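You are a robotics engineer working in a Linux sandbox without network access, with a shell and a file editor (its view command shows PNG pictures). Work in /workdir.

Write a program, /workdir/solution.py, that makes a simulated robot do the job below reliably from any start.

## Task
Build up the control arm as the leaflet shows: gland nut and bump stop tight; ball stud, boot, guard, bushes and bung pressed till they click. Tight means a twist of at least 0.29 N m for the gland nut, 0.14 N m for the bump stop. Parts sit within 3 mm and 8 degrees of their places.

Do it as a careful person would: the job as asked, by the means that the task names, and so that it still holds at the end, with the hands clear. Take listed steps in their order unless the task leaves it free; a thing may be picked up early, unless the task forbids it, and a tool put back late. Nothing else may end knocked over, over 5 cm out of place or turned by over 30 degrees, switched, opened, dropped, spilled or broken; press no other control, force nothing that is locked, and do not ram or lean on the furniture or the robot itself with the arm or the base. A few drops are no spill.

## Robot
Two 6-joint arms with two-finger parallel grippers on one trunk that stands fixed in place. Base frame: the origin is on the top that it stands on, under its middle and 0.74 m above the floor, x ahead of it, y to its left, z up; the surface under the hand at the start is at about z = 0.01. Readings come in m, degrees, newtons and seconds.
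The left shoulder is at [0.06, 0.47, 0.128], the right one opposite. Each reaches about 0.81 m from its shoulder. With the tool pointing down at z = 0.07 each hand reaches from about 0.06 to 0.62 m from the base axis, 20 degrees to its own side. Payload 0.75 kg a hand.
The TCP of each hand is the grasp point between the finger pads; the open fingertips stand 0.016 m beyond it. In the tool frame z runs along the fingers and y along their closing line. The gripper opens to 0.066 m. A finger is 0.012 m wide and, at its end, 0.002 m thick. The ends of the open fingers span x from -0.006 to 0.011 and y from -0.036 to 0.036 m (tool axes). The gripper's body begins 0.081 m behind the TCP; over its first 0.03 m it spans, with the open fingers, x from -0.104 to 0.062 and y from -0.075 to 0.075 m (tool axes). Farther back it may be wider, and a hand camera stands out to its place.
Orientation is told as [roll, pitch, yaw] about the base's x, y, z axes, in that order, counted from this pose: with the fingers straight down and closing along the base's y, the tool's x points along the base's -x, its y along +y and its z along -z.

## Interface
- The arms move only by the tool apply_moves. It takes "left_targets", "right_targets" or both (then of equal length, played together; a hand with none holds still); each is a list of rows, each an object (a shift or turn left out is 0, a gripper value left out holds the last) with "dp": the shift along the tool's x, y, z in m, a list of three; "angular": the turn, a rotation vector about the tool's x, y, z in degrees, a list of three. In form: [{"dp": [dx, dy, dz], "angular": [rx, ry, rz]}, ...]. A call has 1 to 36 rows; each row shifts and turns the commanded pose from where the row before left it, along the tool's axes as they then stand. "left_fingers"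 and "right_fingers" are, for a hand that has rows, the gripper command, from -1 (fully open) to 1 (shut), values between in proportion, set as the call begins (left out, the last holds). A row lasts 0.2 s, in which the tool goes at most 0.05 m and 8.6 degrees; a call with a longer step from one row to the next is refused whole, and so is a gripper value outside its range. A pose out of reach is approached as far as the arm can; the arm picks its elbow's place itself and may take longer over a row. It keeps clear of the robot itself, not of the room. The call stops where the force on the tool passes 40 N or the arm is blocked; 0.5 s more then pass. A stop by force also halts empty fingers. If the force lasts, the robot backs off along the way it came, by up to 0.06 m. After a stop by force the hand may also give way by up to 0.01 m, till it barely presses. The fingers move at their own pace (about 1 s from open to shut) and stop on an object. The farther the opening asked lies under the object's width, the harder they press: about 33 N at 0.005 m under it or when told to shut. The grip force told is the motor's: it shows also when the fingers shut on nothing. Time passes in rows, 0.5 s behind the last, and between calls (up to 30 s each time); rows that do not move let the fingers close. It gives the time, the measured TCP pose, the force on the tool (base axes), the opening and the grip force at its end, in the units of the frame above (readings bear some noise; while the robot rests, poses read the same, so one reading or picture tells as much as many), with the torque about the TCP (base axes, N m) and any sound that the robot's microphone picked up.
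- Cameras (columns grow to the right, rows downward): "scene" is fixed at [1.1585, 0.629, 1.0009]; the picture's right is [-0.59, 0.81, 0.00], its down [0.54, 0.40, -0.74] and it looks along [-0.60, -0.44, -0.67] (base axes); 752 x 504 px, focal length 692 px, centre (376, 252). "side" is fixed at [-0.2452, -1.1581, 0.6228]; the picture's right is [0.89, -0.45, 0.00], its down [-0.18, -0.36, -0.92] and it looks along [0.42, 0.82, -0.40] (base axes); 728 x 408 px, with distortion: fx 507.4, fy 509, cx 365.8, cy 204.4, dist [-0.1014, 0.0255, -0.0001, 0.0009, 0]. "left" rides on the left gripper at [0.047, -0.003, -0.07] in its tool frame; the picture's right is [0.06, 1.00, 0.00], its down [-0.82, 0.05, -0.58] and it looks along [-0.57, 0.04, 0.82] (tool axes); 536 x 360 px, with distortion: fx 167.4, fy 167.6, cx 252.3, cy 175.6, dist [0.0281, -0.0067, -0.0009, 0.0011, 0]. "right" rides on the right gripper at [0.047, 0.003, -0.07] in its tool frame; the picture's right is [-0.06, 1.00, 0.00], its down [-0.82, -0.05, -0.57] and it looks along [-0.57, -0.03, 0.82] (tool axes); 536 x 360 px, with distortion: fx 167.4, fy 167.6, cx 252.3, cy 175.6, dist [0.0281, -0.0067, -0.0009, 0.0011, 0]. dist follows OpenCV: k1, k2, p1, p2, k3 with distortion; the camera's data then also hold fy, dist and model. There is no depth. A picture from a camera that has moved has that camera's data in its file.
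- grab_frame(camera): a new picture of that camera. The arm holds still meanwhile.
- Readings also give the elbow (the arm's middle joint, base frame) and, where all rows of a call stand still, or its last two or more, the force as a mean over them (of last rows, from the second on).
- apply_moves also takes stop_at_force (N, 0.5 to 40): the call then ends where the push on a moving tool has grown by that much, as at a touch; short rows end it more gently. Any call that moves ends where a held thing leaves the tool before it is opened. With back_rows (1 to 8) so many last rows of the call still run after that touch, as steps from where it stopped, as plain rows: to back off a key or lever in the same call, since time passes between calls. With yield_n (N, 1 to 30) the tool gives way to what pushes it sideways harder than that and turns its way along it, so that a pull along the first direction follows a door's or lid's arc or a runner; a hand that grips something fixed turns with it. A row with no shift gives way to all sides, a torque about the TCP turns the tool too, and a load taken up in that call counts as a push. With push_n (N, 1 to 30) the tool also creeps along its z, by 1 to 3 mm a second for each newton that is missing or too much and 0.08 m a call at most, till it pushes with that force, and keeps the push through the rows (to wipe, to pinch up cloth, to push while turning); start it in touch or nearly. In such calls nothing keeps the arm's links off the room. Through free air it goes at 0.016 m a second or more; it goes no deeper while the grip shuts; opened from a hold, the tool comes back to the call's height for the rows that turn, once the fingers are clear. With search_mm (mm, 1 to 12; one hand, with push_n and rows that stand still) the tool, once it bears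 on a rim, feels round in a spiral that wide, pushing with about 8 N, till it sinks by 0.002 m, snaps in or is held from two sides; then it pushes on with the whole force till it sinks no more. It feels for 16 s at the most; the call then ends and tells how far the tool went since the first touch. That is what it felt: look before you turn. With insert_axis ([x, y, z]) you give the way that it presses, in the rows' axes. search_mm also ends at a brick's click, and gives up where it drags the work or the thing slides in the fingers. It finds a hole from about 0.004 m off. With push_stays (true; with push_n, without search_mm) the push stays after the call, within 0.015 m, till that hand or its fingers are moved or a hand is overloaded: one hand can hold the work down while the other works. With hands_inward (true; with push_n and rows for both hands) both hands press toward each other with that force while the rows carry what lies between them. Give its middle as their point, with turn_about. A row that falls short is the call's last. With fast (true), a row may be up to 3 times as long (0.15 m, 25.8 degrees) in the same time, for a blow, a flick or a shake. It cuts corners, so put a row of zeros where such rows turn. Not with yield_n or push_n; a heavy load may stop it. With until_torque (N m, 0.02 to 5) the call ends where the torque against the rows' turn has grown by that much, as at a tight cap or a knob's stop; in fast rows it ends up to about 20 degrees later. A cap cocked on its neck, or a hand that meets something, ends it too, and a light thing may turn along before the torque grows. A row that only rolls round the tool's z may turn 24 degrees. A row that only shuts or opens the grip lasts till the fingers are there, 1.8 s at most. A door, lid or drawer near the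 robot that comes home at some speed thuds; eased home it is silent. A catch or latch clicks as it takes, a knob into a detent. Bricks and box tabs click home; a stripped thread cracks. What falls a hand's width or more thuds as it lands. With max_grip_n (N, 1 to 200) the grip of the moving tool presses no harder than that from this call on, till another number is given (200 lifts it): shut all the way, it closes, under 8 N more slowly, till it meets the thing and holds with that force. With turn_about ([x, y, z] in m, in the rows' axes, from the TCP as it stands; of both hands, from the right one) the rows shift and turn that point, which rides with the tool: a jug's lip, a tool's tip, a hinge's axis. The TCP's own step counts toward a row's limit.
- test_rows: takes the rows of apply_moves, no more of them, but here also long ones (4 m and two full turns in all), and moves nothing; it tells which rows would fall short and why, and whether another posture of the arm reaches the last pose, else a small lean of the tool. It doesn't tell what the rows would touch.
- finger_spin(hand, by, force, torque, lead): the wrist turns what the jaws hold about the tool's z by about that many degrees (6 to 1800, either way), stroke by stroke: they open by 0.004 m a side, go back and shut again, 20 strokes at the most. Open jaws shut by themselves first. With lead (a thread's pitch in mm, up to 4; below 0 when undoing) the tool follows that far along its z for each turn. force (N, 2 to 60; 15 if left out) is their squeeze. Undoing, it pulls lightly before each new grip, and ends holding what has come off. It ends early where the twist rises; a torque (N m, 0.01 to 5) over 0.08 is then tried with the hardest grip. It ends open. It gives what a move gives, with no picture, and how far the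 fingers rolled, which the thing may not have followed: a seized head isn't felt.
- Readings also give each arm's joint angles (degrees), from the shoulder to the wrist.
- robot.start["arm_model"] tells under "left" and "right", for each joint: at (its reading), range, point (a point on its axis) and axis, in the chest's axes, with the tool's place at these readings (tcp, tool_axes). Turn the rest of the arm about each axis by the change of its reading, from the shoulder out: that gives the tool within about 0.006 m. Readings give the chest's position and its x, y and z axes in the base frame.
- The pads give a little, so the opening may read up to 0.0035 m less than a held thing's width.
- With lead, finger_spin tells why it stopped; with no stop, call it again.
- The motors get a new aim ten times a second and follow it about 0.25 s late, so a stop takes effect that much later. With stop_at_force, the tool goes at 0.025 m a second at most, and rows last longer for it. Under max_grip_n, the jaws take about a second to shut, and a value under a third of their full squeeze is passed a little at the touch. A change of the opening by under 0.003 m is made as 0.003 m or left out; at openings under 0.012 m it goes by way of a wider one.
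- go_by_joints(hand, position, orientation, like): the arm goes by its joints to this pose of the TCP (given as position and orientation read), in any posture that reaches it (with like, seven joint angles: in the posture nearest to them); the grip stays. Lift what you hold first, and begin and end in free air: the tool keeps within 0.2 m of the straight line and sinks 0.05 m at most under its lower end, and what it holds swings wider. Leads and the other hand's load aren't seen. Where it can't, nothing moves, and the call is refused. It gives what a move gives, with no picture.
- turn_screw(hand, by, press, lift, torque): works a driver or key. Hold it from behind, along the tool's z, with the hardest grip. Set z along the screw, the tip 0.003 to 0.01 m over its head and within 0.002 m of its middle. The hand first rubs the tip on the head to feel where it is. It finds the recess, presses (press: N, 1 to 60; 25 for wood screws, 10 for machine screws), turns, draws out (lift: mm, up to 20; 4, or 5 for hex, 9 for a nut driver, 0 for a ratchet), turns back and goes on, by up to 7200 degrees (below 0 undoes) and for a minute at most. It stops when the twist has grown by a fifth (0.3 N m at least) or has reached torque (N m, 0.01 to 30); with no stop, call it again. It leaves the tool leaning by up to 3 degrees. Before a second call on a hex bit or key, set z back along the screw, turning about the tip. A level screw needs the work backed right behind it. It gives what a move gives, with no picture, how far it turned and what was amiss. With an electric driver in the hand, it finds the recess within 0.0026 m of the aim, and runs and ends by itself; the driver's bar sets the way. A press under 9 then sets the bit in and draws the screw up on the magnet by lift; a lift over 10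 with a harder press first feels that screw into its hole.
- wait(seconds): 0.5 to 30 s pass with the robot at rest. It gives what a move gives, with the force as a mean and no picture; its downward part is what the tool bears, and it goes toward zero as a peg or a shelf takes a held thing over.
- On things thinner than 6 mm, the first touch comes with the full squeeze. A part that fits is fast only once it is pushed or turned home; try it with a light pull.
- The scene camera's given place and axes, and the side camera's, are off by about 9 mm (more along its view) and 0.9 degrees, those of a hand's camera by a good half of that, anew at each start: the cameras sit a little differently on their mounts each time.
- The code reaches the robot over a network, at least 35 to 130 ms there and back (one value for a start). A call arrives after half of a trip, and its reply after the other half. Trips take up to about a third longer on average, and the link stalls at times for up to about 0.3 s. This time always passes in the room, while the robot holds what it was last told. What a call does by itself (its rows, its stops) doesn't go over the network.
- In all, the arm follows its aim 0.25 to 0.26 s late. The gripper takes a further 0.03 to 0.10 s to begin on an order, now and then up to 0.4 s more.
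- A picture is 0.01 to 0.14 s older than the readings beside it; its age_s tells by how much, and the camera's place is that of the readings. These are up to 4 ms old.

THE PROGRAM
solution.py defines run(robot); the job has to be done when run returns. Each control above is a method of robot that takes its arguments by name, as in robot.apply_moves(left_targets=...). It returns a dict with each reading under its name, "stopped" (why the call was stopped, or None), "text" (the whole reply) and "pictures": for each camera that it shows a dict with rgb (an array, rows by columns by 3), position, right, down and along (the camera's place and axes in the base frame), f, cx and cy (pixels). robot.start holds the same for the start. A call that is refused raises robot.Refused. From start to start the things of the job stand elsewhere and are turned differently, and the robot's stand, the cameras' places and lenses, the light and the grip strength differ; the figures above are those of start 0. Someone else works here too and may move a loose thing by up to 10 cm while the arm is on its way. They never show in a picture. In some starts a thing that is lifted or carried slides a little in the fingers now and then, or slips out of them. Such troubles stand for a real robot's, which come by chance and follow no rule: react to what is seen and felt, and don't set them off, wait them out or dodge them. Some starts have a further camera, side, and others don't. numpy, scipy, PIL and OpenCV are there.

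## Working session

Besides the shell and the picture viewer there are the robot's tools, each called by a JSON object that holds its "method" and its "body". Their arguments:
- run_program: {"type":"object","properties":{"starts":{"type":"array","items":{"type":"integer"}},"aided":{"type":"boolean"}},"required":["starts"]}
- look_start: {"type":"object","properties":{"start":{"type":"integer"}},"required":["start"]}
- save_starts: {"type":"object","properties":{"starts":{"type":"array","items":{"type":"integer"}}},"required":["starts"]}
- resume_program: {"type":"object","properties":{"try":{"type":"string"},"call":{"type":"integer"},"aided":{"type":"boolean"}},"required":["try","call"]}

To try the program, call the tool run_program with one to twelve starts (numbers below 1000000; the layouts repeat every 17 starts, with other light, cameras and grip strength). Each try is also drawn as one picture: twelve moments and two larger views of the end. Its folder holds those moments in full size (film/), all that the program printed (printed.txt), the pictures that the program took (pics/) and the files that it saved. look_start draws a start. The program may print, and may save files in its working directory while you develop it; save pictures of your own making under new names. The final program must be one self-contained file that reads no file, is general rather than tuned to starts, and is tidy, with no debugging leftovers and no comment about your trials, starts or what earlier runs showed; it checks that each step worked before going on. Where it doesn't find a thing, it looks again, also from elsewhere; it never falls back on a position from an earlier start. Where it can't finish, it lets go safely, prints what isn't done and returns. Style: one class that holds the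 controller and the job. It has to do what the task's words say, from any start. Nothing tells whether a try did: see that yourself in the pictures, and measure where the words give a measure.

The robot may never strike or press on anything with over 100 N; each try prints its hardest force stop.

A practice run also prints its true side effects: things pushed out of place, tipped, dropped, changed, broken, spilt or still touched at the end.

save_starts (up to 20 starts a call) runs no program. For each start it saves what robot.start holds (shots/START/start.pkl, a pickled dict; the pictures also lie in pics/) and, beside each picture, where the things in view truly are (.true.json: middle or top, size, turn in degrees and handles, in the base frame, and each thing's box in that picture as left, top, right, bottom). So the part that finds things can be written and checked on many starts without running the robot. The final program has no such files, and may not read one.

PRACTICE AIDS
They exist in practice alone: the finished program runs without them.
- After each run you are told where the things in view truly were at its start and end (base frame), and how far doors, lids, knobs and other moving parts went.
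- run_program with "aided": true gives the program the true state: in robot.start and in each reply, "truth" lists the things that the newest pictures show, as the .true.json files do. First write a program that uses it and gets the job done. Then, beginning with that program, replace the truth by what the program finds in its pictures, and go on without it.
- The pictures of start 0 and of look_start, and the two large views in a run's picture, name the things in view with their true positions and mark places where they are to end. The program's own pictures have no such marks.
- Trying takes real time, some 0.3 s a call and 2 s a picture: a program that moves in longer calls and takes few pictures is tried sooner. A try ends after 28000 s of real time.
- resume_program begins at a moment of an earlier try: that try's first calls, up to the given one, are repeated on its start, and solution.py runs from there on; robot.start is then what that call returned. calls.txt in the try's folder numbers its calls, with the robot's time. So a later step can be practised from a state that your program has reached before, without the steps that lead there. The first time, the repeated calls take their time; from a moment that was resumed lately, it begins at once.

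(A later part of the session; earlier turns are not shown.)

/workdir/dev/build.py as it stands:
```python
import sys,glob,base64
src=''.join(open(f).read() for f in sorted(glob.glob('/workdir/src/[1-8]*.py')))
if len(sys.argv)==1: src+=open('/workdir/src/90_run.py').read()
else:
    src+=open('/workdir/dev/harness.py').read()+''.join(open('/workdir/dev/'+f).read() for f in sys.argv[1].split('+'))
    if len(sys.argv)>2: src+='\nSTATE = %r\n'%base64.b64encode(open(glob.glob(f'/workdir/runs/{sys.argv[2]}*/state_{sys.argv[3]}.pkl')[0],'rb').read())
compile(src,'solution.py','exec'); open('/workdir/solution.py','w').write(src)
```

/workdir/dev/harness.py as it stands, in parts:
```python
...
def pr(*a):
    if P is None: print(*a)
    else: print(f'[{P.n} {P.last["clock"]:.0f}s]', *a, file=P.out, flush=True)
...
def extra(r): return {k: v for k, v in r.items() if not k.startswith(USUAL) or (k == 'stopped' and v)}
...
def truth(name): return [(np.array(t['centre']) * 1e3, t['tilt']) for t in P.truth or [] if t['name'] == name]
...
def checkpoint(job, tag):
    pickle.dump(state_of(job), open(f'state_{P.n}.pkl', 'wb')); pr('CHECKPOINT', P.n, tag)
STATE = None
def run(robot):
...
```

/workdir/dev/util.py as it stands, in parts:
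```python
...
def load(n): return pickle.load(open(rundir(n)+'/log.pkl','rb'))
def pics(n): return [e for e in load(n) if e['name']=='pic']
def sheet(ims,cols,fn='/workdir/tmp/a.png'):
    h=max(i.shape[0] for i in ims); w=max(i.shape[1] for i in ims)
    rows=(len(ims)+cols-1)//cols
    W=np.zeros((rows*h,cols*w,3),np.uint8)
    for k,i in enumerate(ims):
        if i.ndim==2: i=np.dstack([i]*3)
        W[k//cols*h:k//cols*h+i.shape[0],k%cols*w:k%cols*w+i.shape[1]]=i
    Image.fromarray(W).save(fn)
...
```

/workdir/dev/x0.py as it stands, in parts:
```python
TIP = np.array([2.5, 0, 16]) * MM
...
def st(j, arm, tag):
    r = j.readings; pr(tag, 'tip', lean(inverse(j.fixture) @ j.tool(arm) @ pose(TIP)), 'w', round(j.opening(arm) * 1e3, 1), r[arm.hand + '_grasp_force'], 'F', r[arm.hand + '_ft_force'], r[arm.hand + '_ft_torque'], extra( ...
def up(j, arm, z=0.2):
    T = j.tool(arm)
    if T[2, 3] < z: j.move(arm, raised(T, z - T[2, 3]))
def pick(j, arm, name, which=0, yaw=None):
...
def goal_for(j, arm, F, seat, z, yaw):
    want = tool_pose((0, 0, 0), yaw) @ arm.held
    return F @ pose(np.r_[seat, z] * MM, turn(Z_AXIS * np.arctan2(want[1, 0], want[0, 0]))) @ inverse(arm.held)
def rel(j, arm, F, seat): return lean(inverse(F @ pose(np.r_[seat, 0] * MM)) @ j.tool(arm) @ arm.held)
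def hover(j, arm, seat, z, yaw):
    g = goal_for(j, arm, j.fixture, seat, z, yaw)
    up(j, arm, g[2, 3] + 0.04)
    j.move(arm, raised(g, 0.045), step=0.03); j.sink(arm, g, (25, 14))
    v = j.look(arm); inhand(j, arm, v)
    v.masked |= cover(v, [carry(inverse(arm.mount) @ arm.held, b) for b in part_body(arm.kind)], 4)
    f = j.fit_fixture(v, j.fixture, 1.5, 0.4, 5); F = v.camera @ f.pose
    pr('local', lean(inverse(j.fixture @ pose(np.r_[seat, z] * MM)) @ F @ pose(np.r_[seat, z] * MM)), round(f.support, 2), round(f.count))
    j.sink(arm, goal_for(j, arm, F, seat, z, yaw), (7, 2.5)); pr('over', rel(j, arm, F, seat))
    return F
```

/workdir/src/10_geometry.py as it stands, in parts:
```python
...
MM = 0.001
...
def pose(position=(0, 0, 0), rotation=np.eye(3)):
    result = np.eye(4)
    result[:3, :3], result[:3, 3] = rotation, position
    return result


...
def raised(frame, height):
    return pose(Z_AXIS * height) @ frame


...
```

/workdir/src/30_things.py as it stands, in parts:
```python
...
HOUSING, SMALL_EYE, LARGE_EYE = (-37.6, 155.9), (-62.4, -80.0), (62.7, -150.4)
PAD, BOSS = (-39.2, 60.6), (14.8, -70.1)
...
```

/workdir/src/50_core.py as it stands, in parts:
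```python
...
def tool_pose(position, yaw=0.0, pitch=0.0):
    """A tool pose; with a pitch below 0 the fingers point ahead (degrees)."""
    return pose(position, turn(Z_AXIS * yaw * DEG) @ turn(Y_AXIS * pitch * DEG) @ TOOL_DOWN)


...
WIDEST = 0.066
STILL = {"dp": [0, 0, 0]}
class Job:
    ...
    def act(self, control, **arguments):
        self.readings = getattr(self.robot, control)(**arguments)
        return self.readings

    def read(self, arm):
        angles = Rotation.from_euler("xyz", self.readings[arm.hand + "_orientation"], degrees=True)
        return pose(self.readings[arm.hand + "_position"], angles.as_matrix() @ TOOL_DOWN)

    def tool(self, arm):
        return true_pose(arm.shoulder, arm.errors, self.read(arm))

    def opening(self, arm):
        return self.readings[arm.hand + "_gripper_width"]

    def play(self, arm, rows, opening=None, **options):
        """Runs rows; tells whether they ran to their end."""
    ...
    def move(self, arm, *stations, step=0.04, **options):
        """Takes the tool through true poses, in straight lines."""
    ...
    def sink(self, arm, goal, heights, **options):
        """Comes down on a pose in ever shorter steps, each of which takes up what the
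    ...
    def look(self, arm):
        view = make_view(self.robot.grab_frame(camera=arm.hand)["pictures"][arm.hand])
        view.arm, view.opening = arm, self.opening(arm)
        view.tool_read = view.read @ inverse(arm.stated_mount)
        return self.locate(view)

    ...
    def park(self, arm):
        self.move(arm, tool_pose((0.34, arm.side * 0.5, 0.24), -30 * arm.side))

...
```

```bash
cd /workdir/dev && cat > show.py <<'EOF'
# show.py run[,start] n1 n2 ... : pictures by call number
import sys
from util import *
r=tuple(map(int,sys.argv[1].split(','))); r=r[0] if len(r)==1 else r
P={e['n']:e for e in pics(r)}
ims=[]
for n in sys.argv[2:]:
    n=min(P,key=lambda k:abs(k-int(n)-0.1))
    im=(255*(P[n]['pic']['rgb']/255.)**0.75).astype(np.uint8)
    if P[n]['cam'] in('left','right'): im=im[:300,20:500].copy()
    cv2.putText(im,str(n),(3,im.shape[0]-6),0,0.5,(255,255,0),1); ims.append(im)
sheet(ims,min(3,len(ims)))
EOF
python3 show.py 7 43 50 55 64 68 70 77 83 99; python3 -c "
from util import *
for e in load(7):
    if e['n'] in(93,97,98): print({k:v for k,v in e['reply'].items() if k.startswith(('left_','heard','clock'))})
"; tail -5 ../runs/007*/calls.txt
```

```text
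{'clock': 107.6, 'left_position': [0.2935, 0.1948, 0.1258], 'left_orientation': [0.5, -1.5, -2.4], 'left_ft_force': [-0.4, 1.2, 17.6], 'left_mean force': [0.19, 1.59, 18.09], 'left_ft_torque': [0.18, 0.2, -0.02], 'left_gripper_width': 0.0105, 'left_grasp_force': 27.7, 'left_joint angles': [50.4, 3.1, 0.0, 106.2, -1.5, 70.1, 48.5], 'left_elbow': [0.1082, 0.4122, 0.4241], 'heard': 'snap'}
{'clock': 111.8, 'left_position': [0.2927, 0.1903, 0.1246], 'left_orientation': [-0.8, -2.2, -2.9], 'left_ft_force': [0.0, -3.1, 19.9], 'left_mean force': [-0.19, -1.06, 23.86], 'left_ft_torque': [0.23, 0.19, 0.04], 'left_gripper_width': 0.0292, 'left_grasp_force': 0.0, 'left_joint angles': [50.8, 2.8, 0.0, 106.8, -1.2, 68.3, 48.3], 'left_elbow': [0.1069, 0.413, 0.425]}
{'clock': 113.3, 'left_position': [0.2891, 0.1961, 0.1406], 'left_orientation': [2.3, 0.3, -2.6], 'left_ft_force': [0.0, -0.4, -2.6], 'left_ft_torque': [-0.07, -0.05, 0.0], 'left_gripper_width': 0.066, 'left_grasp_force': 0.0, 'left_joint angles': [50.8, 3.1, 0.0, 103.2, -1.3, 75.6, 48.5], 'left_elbow': [0.1079, 0.411, 0.4239]}
95 110.7 s apply_moves
96 110.8 s grab_frame
97 111.8 s apply_moves
98 113.3 s apply_moves
99 113.4 s grab_frame
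```

View /workdir/tmp/a.png

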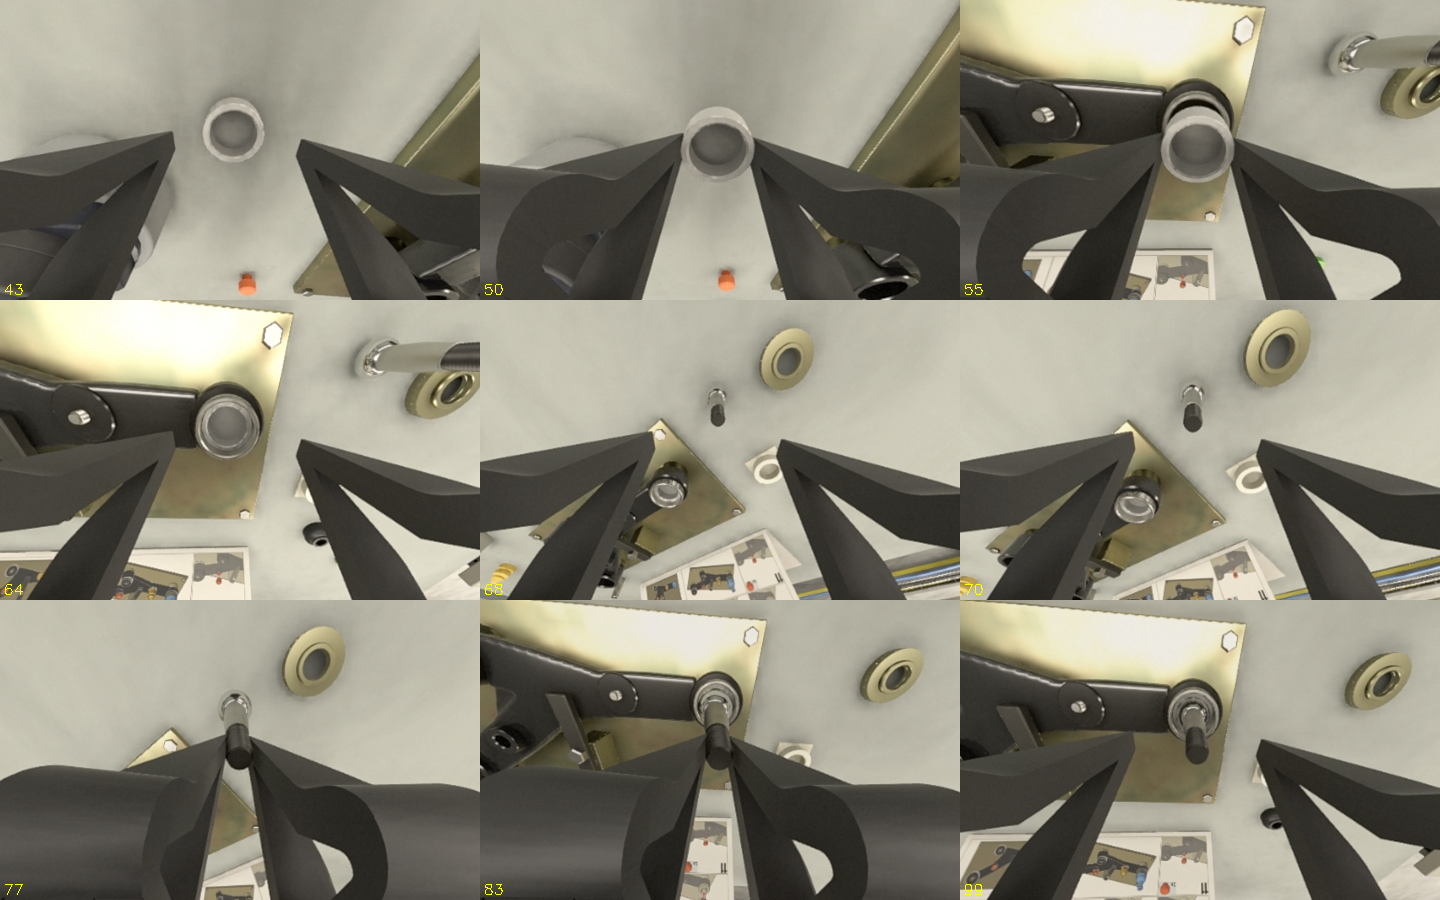

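```bash
cd /workdir/dev && cat >> x0.py <<'EOF'
def relax(j, arm):
    for _ in range(4):
        f = j.readings[arm.hand + '_ft_force'][2]
        if f < 5: break
        j.move(arm, raised(j.tool(arm), (f - 1) * 0.7 * MM), step=0.01)
    st(j, arm, 'relaxed')
def release(j, arm, name):
    relax(j, arm); j.play(arm, [STILL], j.opening(arm) + 0.012); j.move(arm, raised(j.tool(arm), 0.04), opening=WIDEST, step=0.015); j.look(arm); pr('released', truth(name)); up(j, arm, 0.18)
def down(j, arm, F, seat, zs, yaw):
    for z in zs:
        j.move(arm, goal_for(j, arm, F, seat, z, yaw), step=0.004); pr(z, rel(j, arm, F, seat), j.readings[arm.hand + '_ft_force'], extra(j.readings))
def push(j, arm, F, seat, ns):
    for n in ns:
        j.play(arm, [STILL] * 10, push_n=n); j.look(arm); pr(n, rel(j, arm, F, seat), truth(arm.name)); st(j, arm, 'push')
        if 'heard' in j.readings: break
EOF
cat > x2.py <<'EOF'
def exp(j):
    L, R = j.arms
    j.look(L); up(j, L)
    pick(j, L, 'bearing ring'); checkpoint(j, 'ring held')
    F = hover(j, L, HOUSING, 136, 0)
    down(j, L, F, HOUSING, (115, 95, 80, 70, 65, 62, 61), 0); j.look(L); pr(truth('bearing ring'))
    release(j, L, 'bearing ring'); checkpoint(j, 'ring in')
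    pick(j, L, 'gland nut'); checkpoint(j, 'nut held')
    F = hover(j, L, HOUSING, 136, 0)
    down(j, L, F, HOUSING, (115, 95, 80, 70, 65), 0); checkpoint(j, 'nut over')
    push(j, L, F, HOUSING, (5,)); checkpoint(j, 'nut on')
    for k in range(5):
        r = j.act('finger_spin', hand='left', by=360, lead=1.5, torque=0.4, force=20); j.look(L); st(j, L, 'spin'); pr([t for t in P.truth if t['name'] == 'gland nut'])
        if k == 0: pr(r['text'])
        if 'twist' in r['text'] or 'tight' in r['text']: break
    release(j, L, 'gland nut'); checkpoint(j, 'nut in')
EOF
python3 build.py x0.py+x2.py 007 98
```

```text
(no output)
```

{"method": "resume_program", "body": {"try": "007_start5", "call": 98, "aided": true}}

```text
start 5: the program ran to its end; ended at 290 s after 73 calls; force stops 0; side effects: none; picture: runs/008_start5/film.png
truly, at the start (base frame, m): ball cup middle [0.094, 0.07, 0.009], turned 2.0 degrees; bearing ring middle [0.536, 0.432, 0.005], turned -60.0 degrees; bush sleeve middle [0.464, -0.189, 0.024], turned -145.0 degrees; bush sleeve middle [0.403, -0.332, 0.024], turned 101.0 degrees; ball stud middle [0.238, 0.317, 0.047], turned -36.0 degrees; gland nut middle [0.255, 0.395, 0.009], turned -20.0 degrees; joint boot middle [0.461, 0.349, 0.012], turned 39.0 degrees; stud guard middle [0.294, 0.602, 0.033], turned -129.0 degrees; small arm bush middle [0.16, -0.258, 0.022], turned -37.0 degrees; large arm bush middle [0.365, -0.224, 0.022], turned 125.0 degrees; bump stop middle [0.242, -0.365, 0.02], turned 66.0 degrees; drain bung middle [0.143, -0.134, 0.01], turned 149.0 degrees; leaflet middle [0.606, 0.04, 0.133], turned -88.0 degrees
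truly, at the end (base frame, m): ball cup middle [0.285, 0.2, 0.046], turned 90.0 degrees; bearing ring middle [0.285, 0.2, 0.059], turned -58.0 degrees; bush sleeve middle [0.464, -0.189, 0.024], turned -145.0 degrees; bush sleeve middle [0.403, -0.332, 0.024], turned 101.0 degrees; ball stud middle [0.285, 0.2, 0.089], turned 6.0 degrees; gland nut middle [0.285, 0.2, 0.065], turned -9.0 degrees; joint boot middle [0.461, 0.349, 0.012], turned 39.0 degrees; stud guard middle [0.294, 0.602, 0.033], turned -129.0 degrees; small arm bush middle [0.16, -0.258, 0.022], turned -37.0 degrees; large arm bush middle [0.365, -0.224, 0.022], turned 125.0 degrees; bump stop middle [0.242, -0.365, 0.02], turned 66.0 degrees; drain bung middle [0.143, -0.134, 0.01], turned 149.0 degrees; leaflet middle [0.606, 0.04, 0.133], turned -88.0 degrees; parts bin middle [0.665, -0.48, 0.063], turned -88.0 degrees
```

```bash
cd /workdir && cat runs/008*/out.txt | grep -v '^right_\|^chest\|^left_'; head -3 runs/008*/calls.txt; tail -2 runs/008*/calls.txt
```

```text
[5 119s] bearing ring seen-true [ 0.   1.9  0.1 -0.  -0. ] 0.95 74
[7 120s] bearing ring seen-true [-0.3  1.6  0.6 -0.  -0. ] 0.97 77
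[11 124s] grasp err [ 0.8 -0.3  1.2  0.   0.4  0.1]
[12 125s] shut tip [210.  388.3   1.3  -0.3  -0. ] w 34.3 26.8 F [1.6, -0.8, 5.3] [-0.01, 0.11, 0.04] {}
[14 126s] inhand [ 1.6 -0.  17.2  0.3 -0. ] -> [ 1.5  0.  17.3  1.9 -0.1] 0.64 39 world [530.56 434.31  37.28] [(array([531., 433.,  37.]), 2)]
[15 127s] CHECKPOINT 15 ring held
[20 134s] inhand [ 1.5  0.  17.3  1.9 -0.1] -> [ 1.8  0.  16.8  1.4 -0.1] 0.92 56 world [286.36 201.44 158.34] [(array([285., 201., 157.]), 1)]
[20 134s] local [-0.8 -0.3 -0.9 -0.  -0.1] 0.76 282
[22 136s] over [  1.2   0.6 138.4   0.2  -0.3]
[23 138s] 115 [  1.    0.1 115.3   0.    0. ] [0.2, 0.7, 1.4] {}
[24 140s] 95 [ 0.6 -0.9 95.2 -0.1  0.1] [0.5, -1.1, 2.8] {}
[25 141s] 80 [-0.8  0.6 80.  -0.1  0. ] [0.4, -0.4, 1.4] {}
[26 142s] 70 [-0.9  0.4 68.7  0.2 -0.4] [-0.3, -0.4, 1.0] {}
[27 143s] 65 [ 0.8 -1.6 65.6 -0.2  0.1] [0.0, 0.0, 3.1] {}
[28 144s] 62 [ 0.1 -0.8 64.6 -0.2  0.1] [-0.9, -0.7, 9.1] {}
[29 145s] 61 [ 0.1 -0.9 64.5 -0.4  0.3] [-1.8, 1.9, 18.4] {}
[30 145s] [(array([286., 200.,  67.]), 1)]
[31 146s] relaxed tip [-40.7 156.5  65.3  -1.5   0.2] w 34.3 26.7 F [2.0, -2.4, 1.0] [-0.11, -0.12, -0.01] {}
[34 148s] released [(array([285., 200.,  59.]), 0)]
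[35 149s] CHECKPOINT 35 ring in
[38 152s] gland nut seen-true [-0.1  0.7 -0.3  0.   0. ] 0.65 52
[40 154s] gland nut seen-true [ 0.1  0.5 -0.4 -0.   0. ] 0.73 58
[43 156s] grasp err [-0.1 -0.8 -0.3  0.2  0.5  0.4]
[44 158s] shut tip [-69.8 349.4   3.1  -0.5  -0.2] w 52.0 27.0 F [-0.1, -0.2, 5.8] [0.21, 0.06, -0.03] {}
[46 159s] inhand [ 2.6  0.7 19.1  0.4 -0.3] -> [ 2.6  0.1 19.8  1.3 -0.4] 0.75 51 world [250.6  397.28  51.56] [(array([250., 397.,  52.]), 1)]
[47 161s] CHECKPOINT 47 nut held
[52 167s] inhand [ 2.6  0.1 19.8  1.3 -0.4] -> [ 2.3  0.1 20.1  2.3 -0.7] 0.7 48 world [285.48 200.47 157.88] [(array([284., 199., 159.]), 1)]
[52 167s] local [-1.1 -0.4 -0.8 -0.1 -0.1] 0.75 228
[54 169s] over [ -0.    0.6 138.2  -0.2  -0.1]
[55 170s] 115 [ -0.8  -0.3 114.3  -0.    0.2] [0.6, -0.2, 1.2] {}
[56 172s] 95 [-0.  -0.4 95.8  0.2 -0.1] [0.7, 0.7, 0.4] {}
[57 173s] 80 [-0.5  0.7 79.9  0.1 -0.1] [0.8, -0.3, 1.3] {}
[58 175s] 70 [ 0.4 -1.  69.1 -0.   0.3] [0.0, -0.6, 0.4] {}
[59 176s] 65 [ 0.1 -0.1 65.8 -0.   0.2] [-0.3, -0.6, 1.4] {}
[59 176s] CHECKPOINT 59 nut over
[61 178s] 5 [ 0.  -0.5 61.6 -0.   0.2] [(array([285., 200.,  70.]), 0)]
[61 178s] push tip [-38.6 155.1  65.   -2.2  -0.8] w 52.0 26.5 F [1.2, -2.7, 3.0] [0.4, 0.09, 0.04] {}
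[61 178s] CHECKPOINT 61 nut on
[63 198s] spin tip [-36.5 155.5  63.4  -2.7   0.1] w 66.0 0.1 F [0.1, -0.2, -0.5] [-0.01, 0.09, 0.03] {'fingers rolled': 360.0, 'strokes': 3}
[63 198s] [{'name': 'gland nut', 'centre': [0.285, 0.2, 0.068], 'size': [0.052, 0.052, 0.017], 'yaw': 5.0, 'tilt': 0, 'foot_top_z': [0.06, 0.077]}]
[63 198s] clock: 197.6
fingers rolled: 360.0
strokes: 3
[65 226s] spin tip [-36.  155.2  62.7  -2.9  -0. ] w 66.0 0.0 F [-0.5, 0.4, 0.9] [0.0, 0.04, 0.03] {'fingers rolled': 360.0, 'strokes': 3}
[65 226s] [{'name': 'gland nut', 'centre': [0.285, 0.2, 0.067], 'size': [0.052, 0.052, 0.017], 'yaw': 12.0, 'tilt': 0, 'foot_top_z': [0.058, 0.075]}]
[67 254s] spin tip [-36.2 156.   62.9  -2.6   0.7] w 64.9 0.0 F [-1.7, 1.9, -0.4] [-0.08, -0.03, 0.0] {'fingers rolled': 360.0, 'strokes': 3}
[67 254s] [{'name': 'gland nut', 'centre': [0.285, 0.2, 0.065], 'size': [0.052, 0.052, 0.017], 'yaw': 14.0, 'tilt': 0, 'foot_top_z': [0.057, 0.074]}]
[69 287s] spin tip [-35.3 153.8  67.4  -1.7   0. ] w 66.0 0.0 F [0.4, 1.0, 0.7] [-0.1, -0.06, 0.01] {'stopped': 'the twist at the wrist rose to the torque asked for', 'fingers rolled': 20.0, 'strokes': 2}
[69 287s] [{'name': 'gland nut', 'centre': [0.285, 0.2, 0.065], 'size': [0.052, 0.052, 0.017], 'yaw': -9.0, 'tilt': 0, 'foot_top_z': [0.057, 0.074]}]
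[69 287s] relaxed tip [-35.3 153.8  67.4  -1.7   0. ] w 66.0 0.0 F [0.4, 1.0, 0.7] [-0.1, -0.06, 0.01] {'stopped': 'the twist at the wrist rose to the torque asked for', 'fingers rolled': 20.0, 'strokes': 2}
[72 289s] released [(array([285., 200.,  65.]), 0)]
[73 290s] CHECKPOINT 73 nut in
[73 290s] cpu 1
1 2.6 s apply_moves
2 5.6 s apply_moves
3 5.7 s grab_frame
170 288.9 s grab_frame
171 289.9 s apply_moves
```

```bash
cd /workdir/dev && python3 - <<'EOF'
s=open('build.py').read()
s=s.replace("src+='\\nSTATE = %r\\n'%","src+='\\nBASE = '+sys.argv[3]+'\\nSTATE = %r\\n'%")
open('build.py','w').write(s)
s=open('harness.py').read()
s=s.replace("s.n = 0","s.n = BASE").replace("STATE = None","STATE, BASE = None, 0")
open('harness.py','w').write(s)
EOF
cp ../runs/008_start5/state_73.pkl ../runs/008_start5/state_171.pkl
cat > x3.py <<'EOF'
def exp(j):
    L, R = j.arms
    j.look(L); up(j, L)
    pick(j, L, 'joint boot'); checkpoint(j, 'boot held')
    F = hover(j, L, HOUSING, 136, 0)
    down(j, L, F, HOUSING, (120, 105, 90, 80, 76), 0); checkpoint(j, 'boot over')
    push(j, L, F, HOUSING, (5, 10, 15, 20, 26)); release(j, L, 'joint boot'); checkpoint(j, 'boot in')
    pick(j, L, 'stud guard'); checkpoint(j, 'guard held')
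    F = hover(j, L, HOUSING, 136, 0)
    down(j, L, F, HOUSING, (120, 105, 90, 80, 76), 0); checkpoint(j, 'guard over')
    push(j, L, F, HOUSING, (5, 10, 15, 20, 26)); release(j, L, 'stud guard'); up(j, L, 0.2); j.park(L); checkpoint(j, 'guard in')
    for name, seat in (('large arm bush', LARGE_EYE), ('small arm bush', SMALL_EYE)):
        pick(j, R, name); checkpoint(j, 'bush held')
        F = hover(j, R, seat, 57.6, 0)
        down(j, R, F, seat, (54, 45, 35, 28), 0); checkpoint(j, 'bush over')
        push(j, R, F, seat, (5, 10, 15, 20, 26, 30)); release(j, R, name); checkpoint(j, 'bush in')
EOF
python3 build.py x0.py+x3.py 008 171
```

```text
(no output)
```

{"method": "resume_program", "body": {"try": "008_start5", "call": 171, "aided": true}}

```text
start 5: the program ran to its end; ended at 462 s after 154 calls; force stops 0; side effects: none; picture: runs/009_start5/film.png
truly, at the start (base frame, m): ball cup middle [0.094, 0.07, 0.009], turned 2.0 degrees; bearing ring middle [0.536, 0.432, 0.005], turned -60.0 degrees; bush sleeve middle [0.464, -0.189, 0.024], turned -145.0 degrees; bush sleeve middle [0.403, -0.332, 0.024], turned 101.0 degrees; ball stud middle [0.238, 0.317, 0.047], turned -36.0 degrees; gland nut middle [0.255, 0.395, 0.009], turned -20.0 degrees; joint boot middle [0.461, 0.349, 0.012], turned 39.0 degrees; stud guard middle [0.294, 0.602, 0.033], turned -129.0 degrees; small arm bush middle [0.16, -0.258, 0.022], turned -37.0 degrees; large arm bush middle [0.365, -0.224, 0.022], turned 125.0 degrees; bump stop middle [0.242, -0.365, 0.02], turned 66.0 degrees; drain bung middle [0.143, -0.134, 0.01], turned 149.0 degrees; leaflet middle [0.606, 0.04, 0.133], turned -88.0 degrees
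truly, at the end (base frame, m): bearing ring middle [0.285, 0.2, 0.059], turned -58.0 degrees; bush sleeve middle [0.464, -0.189, 0.024], turned -145.0 degrees; bush sleeve middle [0.403, -0.332, 0.024], turned 101.0 degrees; ball stud middle [0.285, 0.2, 0.089], turned 6.0 degrees; gland nut middle [0.285, 0.2, 0.065], turned -9.0 degrees; joint boot middle [0.285, 0.2, 0.081], turned 56.0 degrees; stud guard middle [0.285, 0.2, 0.104], turned -159.0 degrees; small arm bush middle [0.26, -0.035, 0.046], turned -105.0 degrees; large arm bush middle [0.385, -0.105, 0.045], turned 86.0 degrees; bump stop middle [0.242, -0.365, 0.02], turned 66.0 degrees; drain bung middle [0.143, -0.134, 0.01], turned 149.0 degrees; leaflet middle [0.606, 0.04, 0.133], turned -88.0 degrees
```

```bash
cd /workdir && cat runs/009*/out.txt | grep -v '^right_\|^chest\|^left_' | sed 's/array//; s/  */ /g'
```

```text
[176 294s] joint boot seen-true [ 0.2 1.9 -0.6 0. -0. ] 0.89 54
[178 296s] joint boot seen-true [-0.1 1.9 0.1 0. -0. ] 0.81 58
[181 299s] grasp err [ 1.9 1.5 0.1 -0.1 0.6 0.1]
[182 300s] shut tip [135.2 306.9 2.4 -0.4 0.1] w 26.5 26.7 F [0.3, 0.1, 0.9] [-0.03, 0.03, 0.01] {}
[184 301s] inhand [ 1.2 -1. 18.4 0.4 0. ] -> [ 1.1 -1.2 18.9 0.3 0. ] 0.37 19 world [456.35 352.21 48.95] [(([456., 352., 50.]), 2)]
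[185 303s] CHECKPOINT 185 boot held
[190 309s] inhand [ 1.1 -1.2 18.9 0.3 0. ] -> [ 0.9 -1.3 18.9 -0.7 -0.1] 0.39 20 world [287.04 200.61 162.67] [(([285., 201., 163.]), 0)]
[190 309s] local [-0.8 -0.3 -0.5 -0. -0.1] 0.66 226
[192 311s] over [ 0.6 0.1 138.4 0.2 0.2]
[193 312s] 120 [ -0.4 -0.8 120. -0.2 -0.1] [0.9, -0.8, 0.8] {}
[194 314s] 105 [ -1.9 -1. 105.2 -0.2 -0.1] [0.0, 0.6, 1.3] {}
[195 315s] 90 [ 1.5 -0.6 89.3 -0.2 0.3] [0.1, -1.3, 2.7] {}
[196 316s] 80 [ 0.7 -0.5 81. 0. 0.3] [0.5, -1.7, 2.6] {}
[197 317s] 76 [ 0.1 -0.8 76. -0.2 0.1] [0.6, -2.5, 3.8] {}
[197 317s] CHECKPOINT 197 boot over
[199 320s] 5 [ 0. -1.4 70.6 -0.3 0.2] [(([285., 200., 82.]), 1)]
[199 320s] push tip [-40. 155.6 73. 1. -0.3] w 38.1 26.9 F [0.3, -1.3, 9.1] [-0.11, 0.19, 0.02] {}
[201 322s] 10 [ 0.3 -1.5 70.4 -0.4 0.3] [(([285., 200., 81.]), 1)]
[201 322s] push tip [-39.8 155.5 72.8 1.1 -0.4] w 38.1 26.8 F [0.6, -2.0, 12.0] [0.02, 0.14, 0.05] {}
[203 325s] 15 [ 0. -1.7 69.4 -0.5 0.4] [(([285., 200., 81.]), 0)]
[203 325s] push tip [-40. 155.3 71.8 1.2 -0.5] w 38.1 27.0 F [-1.4, -0.6, 16.2] [0.26, 0.13, 0.06] {'heard': 'snap'}
[204 326s] relaxed tip [-40.1 155.3 72. 1.1 -0.4] w 38.1 27.4 F [5.7, -9.1, -11.8] [-0.24, -0.2, 0.04] {}
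[207 328s] released [(([285., 200., 81.]), 0)]
[208 330s] CHECKPOINT 208 boot in
[211 333s] stud guard seen-true [-3.6 -0.6 0.9 0.3 0.1] 0.72 63
[213 334s] stud guard seen-true [-3.7 -1.1 1.7 0.3 0.3] 0.79 68
[217 340s] grasp err [ 0.3 -0. -0. -0.1 -0.2 0.1]
[218 342s] shut tip [-34.6 555.4 9.2 0.2 0.2] w 43.5 27.1 F [1.0, 0.3, 3.4] [-0.04, -0.06, 0.03] {}
[220 343s] inhand [ 2.5 0.1 25.2 -0.2 0.1] -> [ 1.5 0.1 24. 0.4 -0.3] 0.56 45 world [285.69 597.17 77.32] [(([289., 599., 76.]), 1)]
[221 344s] CHECKPOINT 221 guard held
[226 351s] inhand [ 1.5 0.1 24. 0.4 -0.3] -> [ 1.7 0. 24. 0.3 -0.2] 0.56 45 world [285.6 199.73 181.4 ] [(([286., 199., 179.]), 0)]
[226 351s] local [-1.2 -0.3 -0.5 -0.2 -0.1] 0.7 234
[228 353s] over [ 1.3 -0. 140.1 0. -0. ]
[229 355s] 120 [ 1.3 -0. 120. -0.2 0.1] [1.1, -0.2, 1.6] {}
[230 356s] 105 [ 0. 0.6 104.9 0.1 -0.2] [0.5, 0.2, 2.7] {}
[231 358s] 90 [ 0.1 -0.5 90.8 0. -0.1] [0.4, 0.2, 1.8] {}
[232 359s] 80 [-0.2 -0.6 80.1 0. -0.1] [0.0, -0.4, 2.1] {}
[233 360s] 76 [-1.1 -0.9 75.3 0.1 0.2] [0.2, 0.2, 3.8] {}
[233 360s] CHECKPOINT 233 guard over
[235 362s] 5 [-1.1 -0.9 75.1 0.1 0.3] [(([286., 200., 106.]), 1)]
[235 362s] push tip [-40.5 154.8 82.7 -0.2 -0.4] w 43.5 26.7 F [-0.4, 0.5, 4.6] [-0.08, -0.1, 0.01] {}
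[237 365s] 10 [-1. -1.1 74.9 -0. 0.4] [(([286., 200., 105.]), 1)]
[237 365s] push tip [-40.4 154.7 82.5 -0.1 -0.5] w 43.5 26.6 F [-1.7, 1.4, 9.5] [0.01, -0.03, -0.02] {}
[239 368s] 15 [-1.5 -0.8 73.8 -0. 0.4] [(([285., 200., 104.]), 1)]
[239 368s] push tip [-40.9 155. 81.4 -0.1 -0.5] w 43.5 26.5 F [-4.3, 3.4, 15.2] [0.27, 0.13, 0.06] {'heard': 'snap'}
[240 369s] relaxed tip [-41. 155.2 81.5 -0.2 -0.4] w 43.5 26.5 F [0.4, -2.0, -4.1] [0.0, -0.18, 0.05] {}
[243 371s] released [(([285., 200., 104.]), 0)]
[246 375s] CHECKPOINT 246 guard in
[249 378s] large arm bush seen-true [ 1.8 0.1 -1.4 0. 0. ] 0.84 47
[251 380s] large arm bush seen-true [ 1.8 0.2 -1.5 0. -0. ] 0.85 54
[255 383s] grasp err [ 0.6 -0.8 0.4 0.1 -0.2 0. ]
[256 385s] shut tip [ 42.1 -269.8 36.5 0.2 0.1] w 55.4 26.6 F [-0.2, -1.2, 5.9] [-0.16, -0.05, -0.02] {}
[258 386s] inhand [ 2. 0.3 52.5 -0.2 -0.1] -> [ 1.9 0.1 54.3 0.3 -0.1] 0.94 53 world [ 363.36 -227.02 55.4 ] [(([ 361., -227., 57.]), 2)]
[259 387s] CHECKPOINT 259 bush held
[264 393s] inhand [ 1.9 0.1 54.3 0.3 -0.1] -> [ 0.8 0.2 54.8 1.5 -0.2] 0.7 38 world [ 387.52 -104.87 92.89] [(([ 384., -104., 95.]), 0)]
[264 393s] local [-0.8 -0.5 -0.5 0.1 0.1] 0.76 140
[266 395s] over [-1. -0.2 61.4 0.4 0.2]
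[267 396s] 54 [ 0.5 1.1 55.4 -0.1 -0.3] [0.8, 0.4, 1.3] {}
[268 397s] 45 [ 2.3 0. 45.8 -0.3 -0.4] [0.4, 1.4, 0.1] {}
[269 398s] 35 [ 2.2 0.1 36.1 -0.2 -0.2] [2.7, 0.9, 1.1] {}
[270 399s] 28 [ 2. 0.2 29. -0.4 -0.3] [3.2, 1.0, 1.7] {}
[270 399s] CHECKPOINT 270 bush over
[272 402s] 5 [ 1.1 0.2 22.5 -0.4 -0.2] [(([ 385., -105., 46.]), 0)]
[272 402s] push tip [ 62.1 -151. 60.8 -1.3 -0.1] w 55.4 27.1 F [2.1, 1.0, 7.1] [-0.04, -0.09, -0.01] {}
[274 404s] 10 [ 1. 0.4 22.5 -0.4 -0.3] [(([ 385., -105., 46.]), 0)]
[274 404s] push tip [ 62. -150.8 60.8 -1.3 0. ] w 55.4 26.8 F [1.5, 1.5, 9.7] [-0.09, -0.05, 0.02] {}
[276 407s] 15 [ 1.3 0.8 22.4 -0.6 -0.5] [(([ 385., -105., 46.]), 0)]
[276 407s] push tip [ 62.1 -150.6 60.7 -1.1 0.3] w 55.4 27.2 F [1.4, -0.2, 16.1] [-0.25, 0.15, 0.0] {}
[278 410s] 20 [ 1.6 1.1 22.1 -0.8 -0.8] [(([ 385., -105., 46.]), 0)]
[278 410s] push tip [ 62.3 -150.4 60.4 -0.9 0.5] w 55.4 26.7 F [-0.8, -3.3, 19.9] [-0.37, 0.24, 0.05] {}
[280 413s] 26 [ 2.1 1.1 20.6 -1.1 -1.1] [(([ 385., -105., 45.]), 0)]
[280 413s] push tip [ 62.6 -150.6 58.9 -0.6 0.8] w 55.4 26.7 F [-4.3, -6.8, 25.2] [-0.34, 0.19, 0.11] {'heard': 'snap'}
[281 414s] relaxed tip [ 62.6 -150.8 58.9 -1. 0.3] w 55.4 26.7 F [1.1, -0.9, -0.1] [0.76, -0.23, 0.1] {}
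[284 416s] released [(([ 385., -105., 45.]), 0)]
[285 417s] CHECKPOINT 285 bush in
[288 421s] small arm bush seen-true [ 2. 2.3 -1.3 -0. -0. ] 0.75 50
[290 422s] small arm bush seen-true [ 1.6 1.9 -1.5 0. 0. ] 0.83 56
[294 426s] grasp err [-0.1 0.1 0.6 0.2 0. -0.1]
[295 428s] shut tip [-163.1 -302. 36. -0.1 -0. ] w 46.2 27.1 F [-0.2, -0.1, 7.8] [-0.03, 0.19, 0.06] {}
[297 429s] inhand [ 1.9 -0.2 52. 0.1 0.1] -> [ 2.4 0. 53.6 0.6 -0. ] 0.93 54 world [ 159.5 -260.14 65.2 ] [(([ 158., -262., 67.]), 1)]
[298 430s] CHECKPOINT 298 bush held
[303 436s] inhand [ 2.4 0. 53.6 0.6 -0. ] -> [ 5.8 -1. 53. -3.8 1.4] 0.59 36 world [259.4 -34.18 94.37] [(([258., -34., 95.]), 0)]
[303 436s] local [-0.3 -0.2 0.6 0.2 -0.1] 0.74 240
[304 437s] over [-1.3 -1.3 53.9 1.1 1.3]
[305 438s] 54 [-1.3 -0.7 53.6 0.2 0.4] [1.1, 3.7, 2.1] {}
[306 439s] 45 [-1.4 -0.4 53.2 -0.3 -0.2] [-2.8, -4.8, 9.8] {}
[307 441s] 35 [-0.8 1.3 42.6 -0.6 -1. ] [-4.0, -8.0, 11.4] {}
[308 442s] 28 [ 0.7 0.7 28.4 -0.2 -0.3] [-2.9, -7.8, 11.7] {}
[308 442s] CHECKPOINT 308 bush over
[310 445s] 5 [ 0.8 0.6 27.8 -0.2 -0.3] [(([260., -35., 52.]), 2)]
[310 445s] push tip [-61.2 -79.7 65.6 3.8 1.9] w 45.9 25.5 F [-2.9, -3.3, 5.2] [-0.16, 0.15, 0.01] {}
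[312 447s] 10 [ 0.9 0.6 26.3 -0.2 -0.3] [(([260., -35., 51.]), 2)]
[312 447s] push tip [-61.1 -79.7 64.1 3.8 1.9] w 45.9 26.0 F [-3.2, -5.2, 8.9] [-0.31, 0.25, 0.07] {}
[314 450s] 15 [ 1. 0.5 22.3 -0.1 -0.2] [(([260., -35., 47.]), 1)]
[314 450s] push tip [-60.9 -79.7 60.1 3.7 1.8] w 46.2 26.0 F [-4.6, -7.2, 13.4] [-0.55, 0.26, -0.01] {}
[316 453s] 20 [ 1. 0.5 22.3 -0.1 -0.3] [(([260., -35., 47.]), 1)]
[316 453s] push tip [-60.9 -79.7 60.1 3.7 1.9] w 46.2 26.1 F [-5.9, -8.1, 19.2] [-0.96, 0.39, 0.01] {}
[318 455s] 26 [ 1.1 0.7 22.3 -0.2 -0.4] [(([260., -35., 47.]), 1)]
[318 455s] push tip [-60.9 -79.7 60.1 3.8 2. ] w 46.2 25.7 F [-7.3, -13.9, 26.3] [-1.29, 0.52, -0.07] {}
[320 458s] 30 [ 1. 0.7 22.3 -0.2 -0.4] [(([260., -35., 47.]), 1)]
[320 458s] push tip [-61. -79.7 60.1 3.8 2. ] w 46.2 26.2 F [-7.4, -13.0, 27.8] [-1.34, 0.5, -0.05] {}
[321 459s] relaxed tip [-60.8 -79.8 60. 3.6 1.2] w 45.9 26.3 F [-2.6, -3.4, -0.4] [0.03, -0.05, -0.03] {}
[324 461s] released [(([260., -35., 46.]), 0)]
[325 462s] CHECKPOINT 325 bush in
[325 462s] cpu 2
```

```bash
cd /workdir/dev && sed -i 's/v = j.look(arm); inhand(j, arm, v)/v = j.look(arm)/' x0.py && cat > x4.py <<'EOF'
def exp(j):
    L, R = j.arms
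    j.look(R)
    def tips(seat, z, w, name, ns):
        g = j.fixture @ tool_pose(np.r_[seat, z] * MM) @ pose(-TIP)
        j.move(R, raised(g, 0.025), opening=w, step=0.02); j.sink(R, g, (12, 5, 2)); st(j, R, 'over')
        for n in ns:
            j.play(R, [STILL] * 10, push_n=n); j.look(R); pr(n, truth(name)); st(j, R, 'push')
            if 'heard' in j.readings: break
        for k in range(2): j.play(R, [STILL] * 3); st(j, R, 'still')
        j.move(R, raised(g, 0.06)); j.look(R); pr(truth(name)); up(j, R, 0.16)
    tips(SMALL_EYE, 68, 0.028, 'small arm bush', (15, 22, 28, 30))
    for k, seat in enumerate((LARGE_EYE, SMALL_EYE)):
        name = 'bush sleeve'
        pick(j, R, name, k); checkpoint(j, 'sleeve held')
        F = hover(j, R, seat, 67.5, 0)
        down(j, R, F, seat, (64, 55, 45), 0)
        release(j, R, name)
        if k: tips(seat, 70, 0.012, name, (5, 15))
    name = 'bump stop'
    pick(j, R, name); checkpoint(j, 'stop held')
    F = hover(j, R, PAD, 62, 45)
    down(j, R, F, PAD, (61,), 45); push(j, R, F, PAD, (5,)); checkpoint(j, 'stop on')
    for k in range(6):
        r = j.act('finger_spin', hand='right', by=360, lead=1.25, torque=0.22, force=15); j.look(R); st(j, R, 'spin'); pr([t for t in P.truth if t['name'] == name])
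        if r['stopped']: break
    release(j, R, name); checkpoint(j, 'stop in')
    name = 'drain bung'
    pick(j, R, name); checkpoint(j, 'bung held')
    F = hover(j, R, BOSS, 62, 0)
    down(j, R, F, BOSS, (58, 55), 0); push(j, R, F, BOSS, (5, 10, 15, 20, 26)); release(j, R, name); j.park(R); checkpoint(j, 'done')
EOF
python3 build.py x0.py+x4.py 009 325
```

```text
(no output)
```

{"method": "resume_program", "body": {"try": "009_start5", "call": 325, "aided": true}}

```text
start 5: the program ran to its end; ended at 633 s after 139 calls; force stops 0; side effects: none; picture: runs/010_start5/film.png
truly, at the start (base frame, m): ball cup middle [0.094, 0.07, 0.009], turned 2.0 degrees; bearing ring middle [0.536, 0.432, 0.005], turned -60.0 degrees; bush sleeve middle [0.464, -0.189, 0.024], turned -145.0 degrees; bush sleeve middle [0.403, -0.332, 0.024], turned 101.0 degrees; ball stud middle [0.238, 0.317, 0.047], turned -36.0 degrees; gland nut middle [0.255, 0.395, 0.009], turned -20.0 degrees; joint boot middle [0.461, 0.349, 0.012], turned 39.0 degrees; stud guard middle [0.294, 0.602, 0.033], turned -129.0 degrees; small arm bush middle [0.16, -0.258, 0.022], turned -37.0 degrees; large arm bush middle [0.365, -0.224, 0.022], turned 125.0 degrees; bump stop middle [0.242, -0.365, 0.02], turned 66.0 degrees; drain bung middle [0.143, -0.134, 0.01], turned 149.0 degrees; leaflet middle [0.606, 0.04, 0.133], turned -88.0 degrees
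truly, at the end (base frame, m): bearing ring middle [0.285, 0.2, 0.059], turned -58.0 degrees; bush sleeve middle [0.385, -0.105, 0.046], turned -180.0 degrees; bush sleeve middle [0.26, -0.035, 0.046], turned 79.0 degrees; ball stud middle [0.285, 0.2, 0.089], turned 6.0 degrees; gland nut middle [0.285, 0.2, 0.065], turned -9.0 degrees; joint boot middle [0.285, 0.2, 0.081], turned 56.0 degrees; stud guard middle [0.285, 0.2, 0.104], turned -159.0 degrees; small arm bush middle [0.26, -0.035, 0.045], turned -105.0 degrees; large arm bush middle [0.385, -0.105, 0.045], turned 86.0 degrees; bump stop middle [0.274, -0.175, 0.016], turned -164.0 degrees; drain bung middle [0.337, -0.025, 0.063], turned 74.0 degrees; parts bin middle [0.665, -0.48, 0.063], turned -88.0 degrees
```

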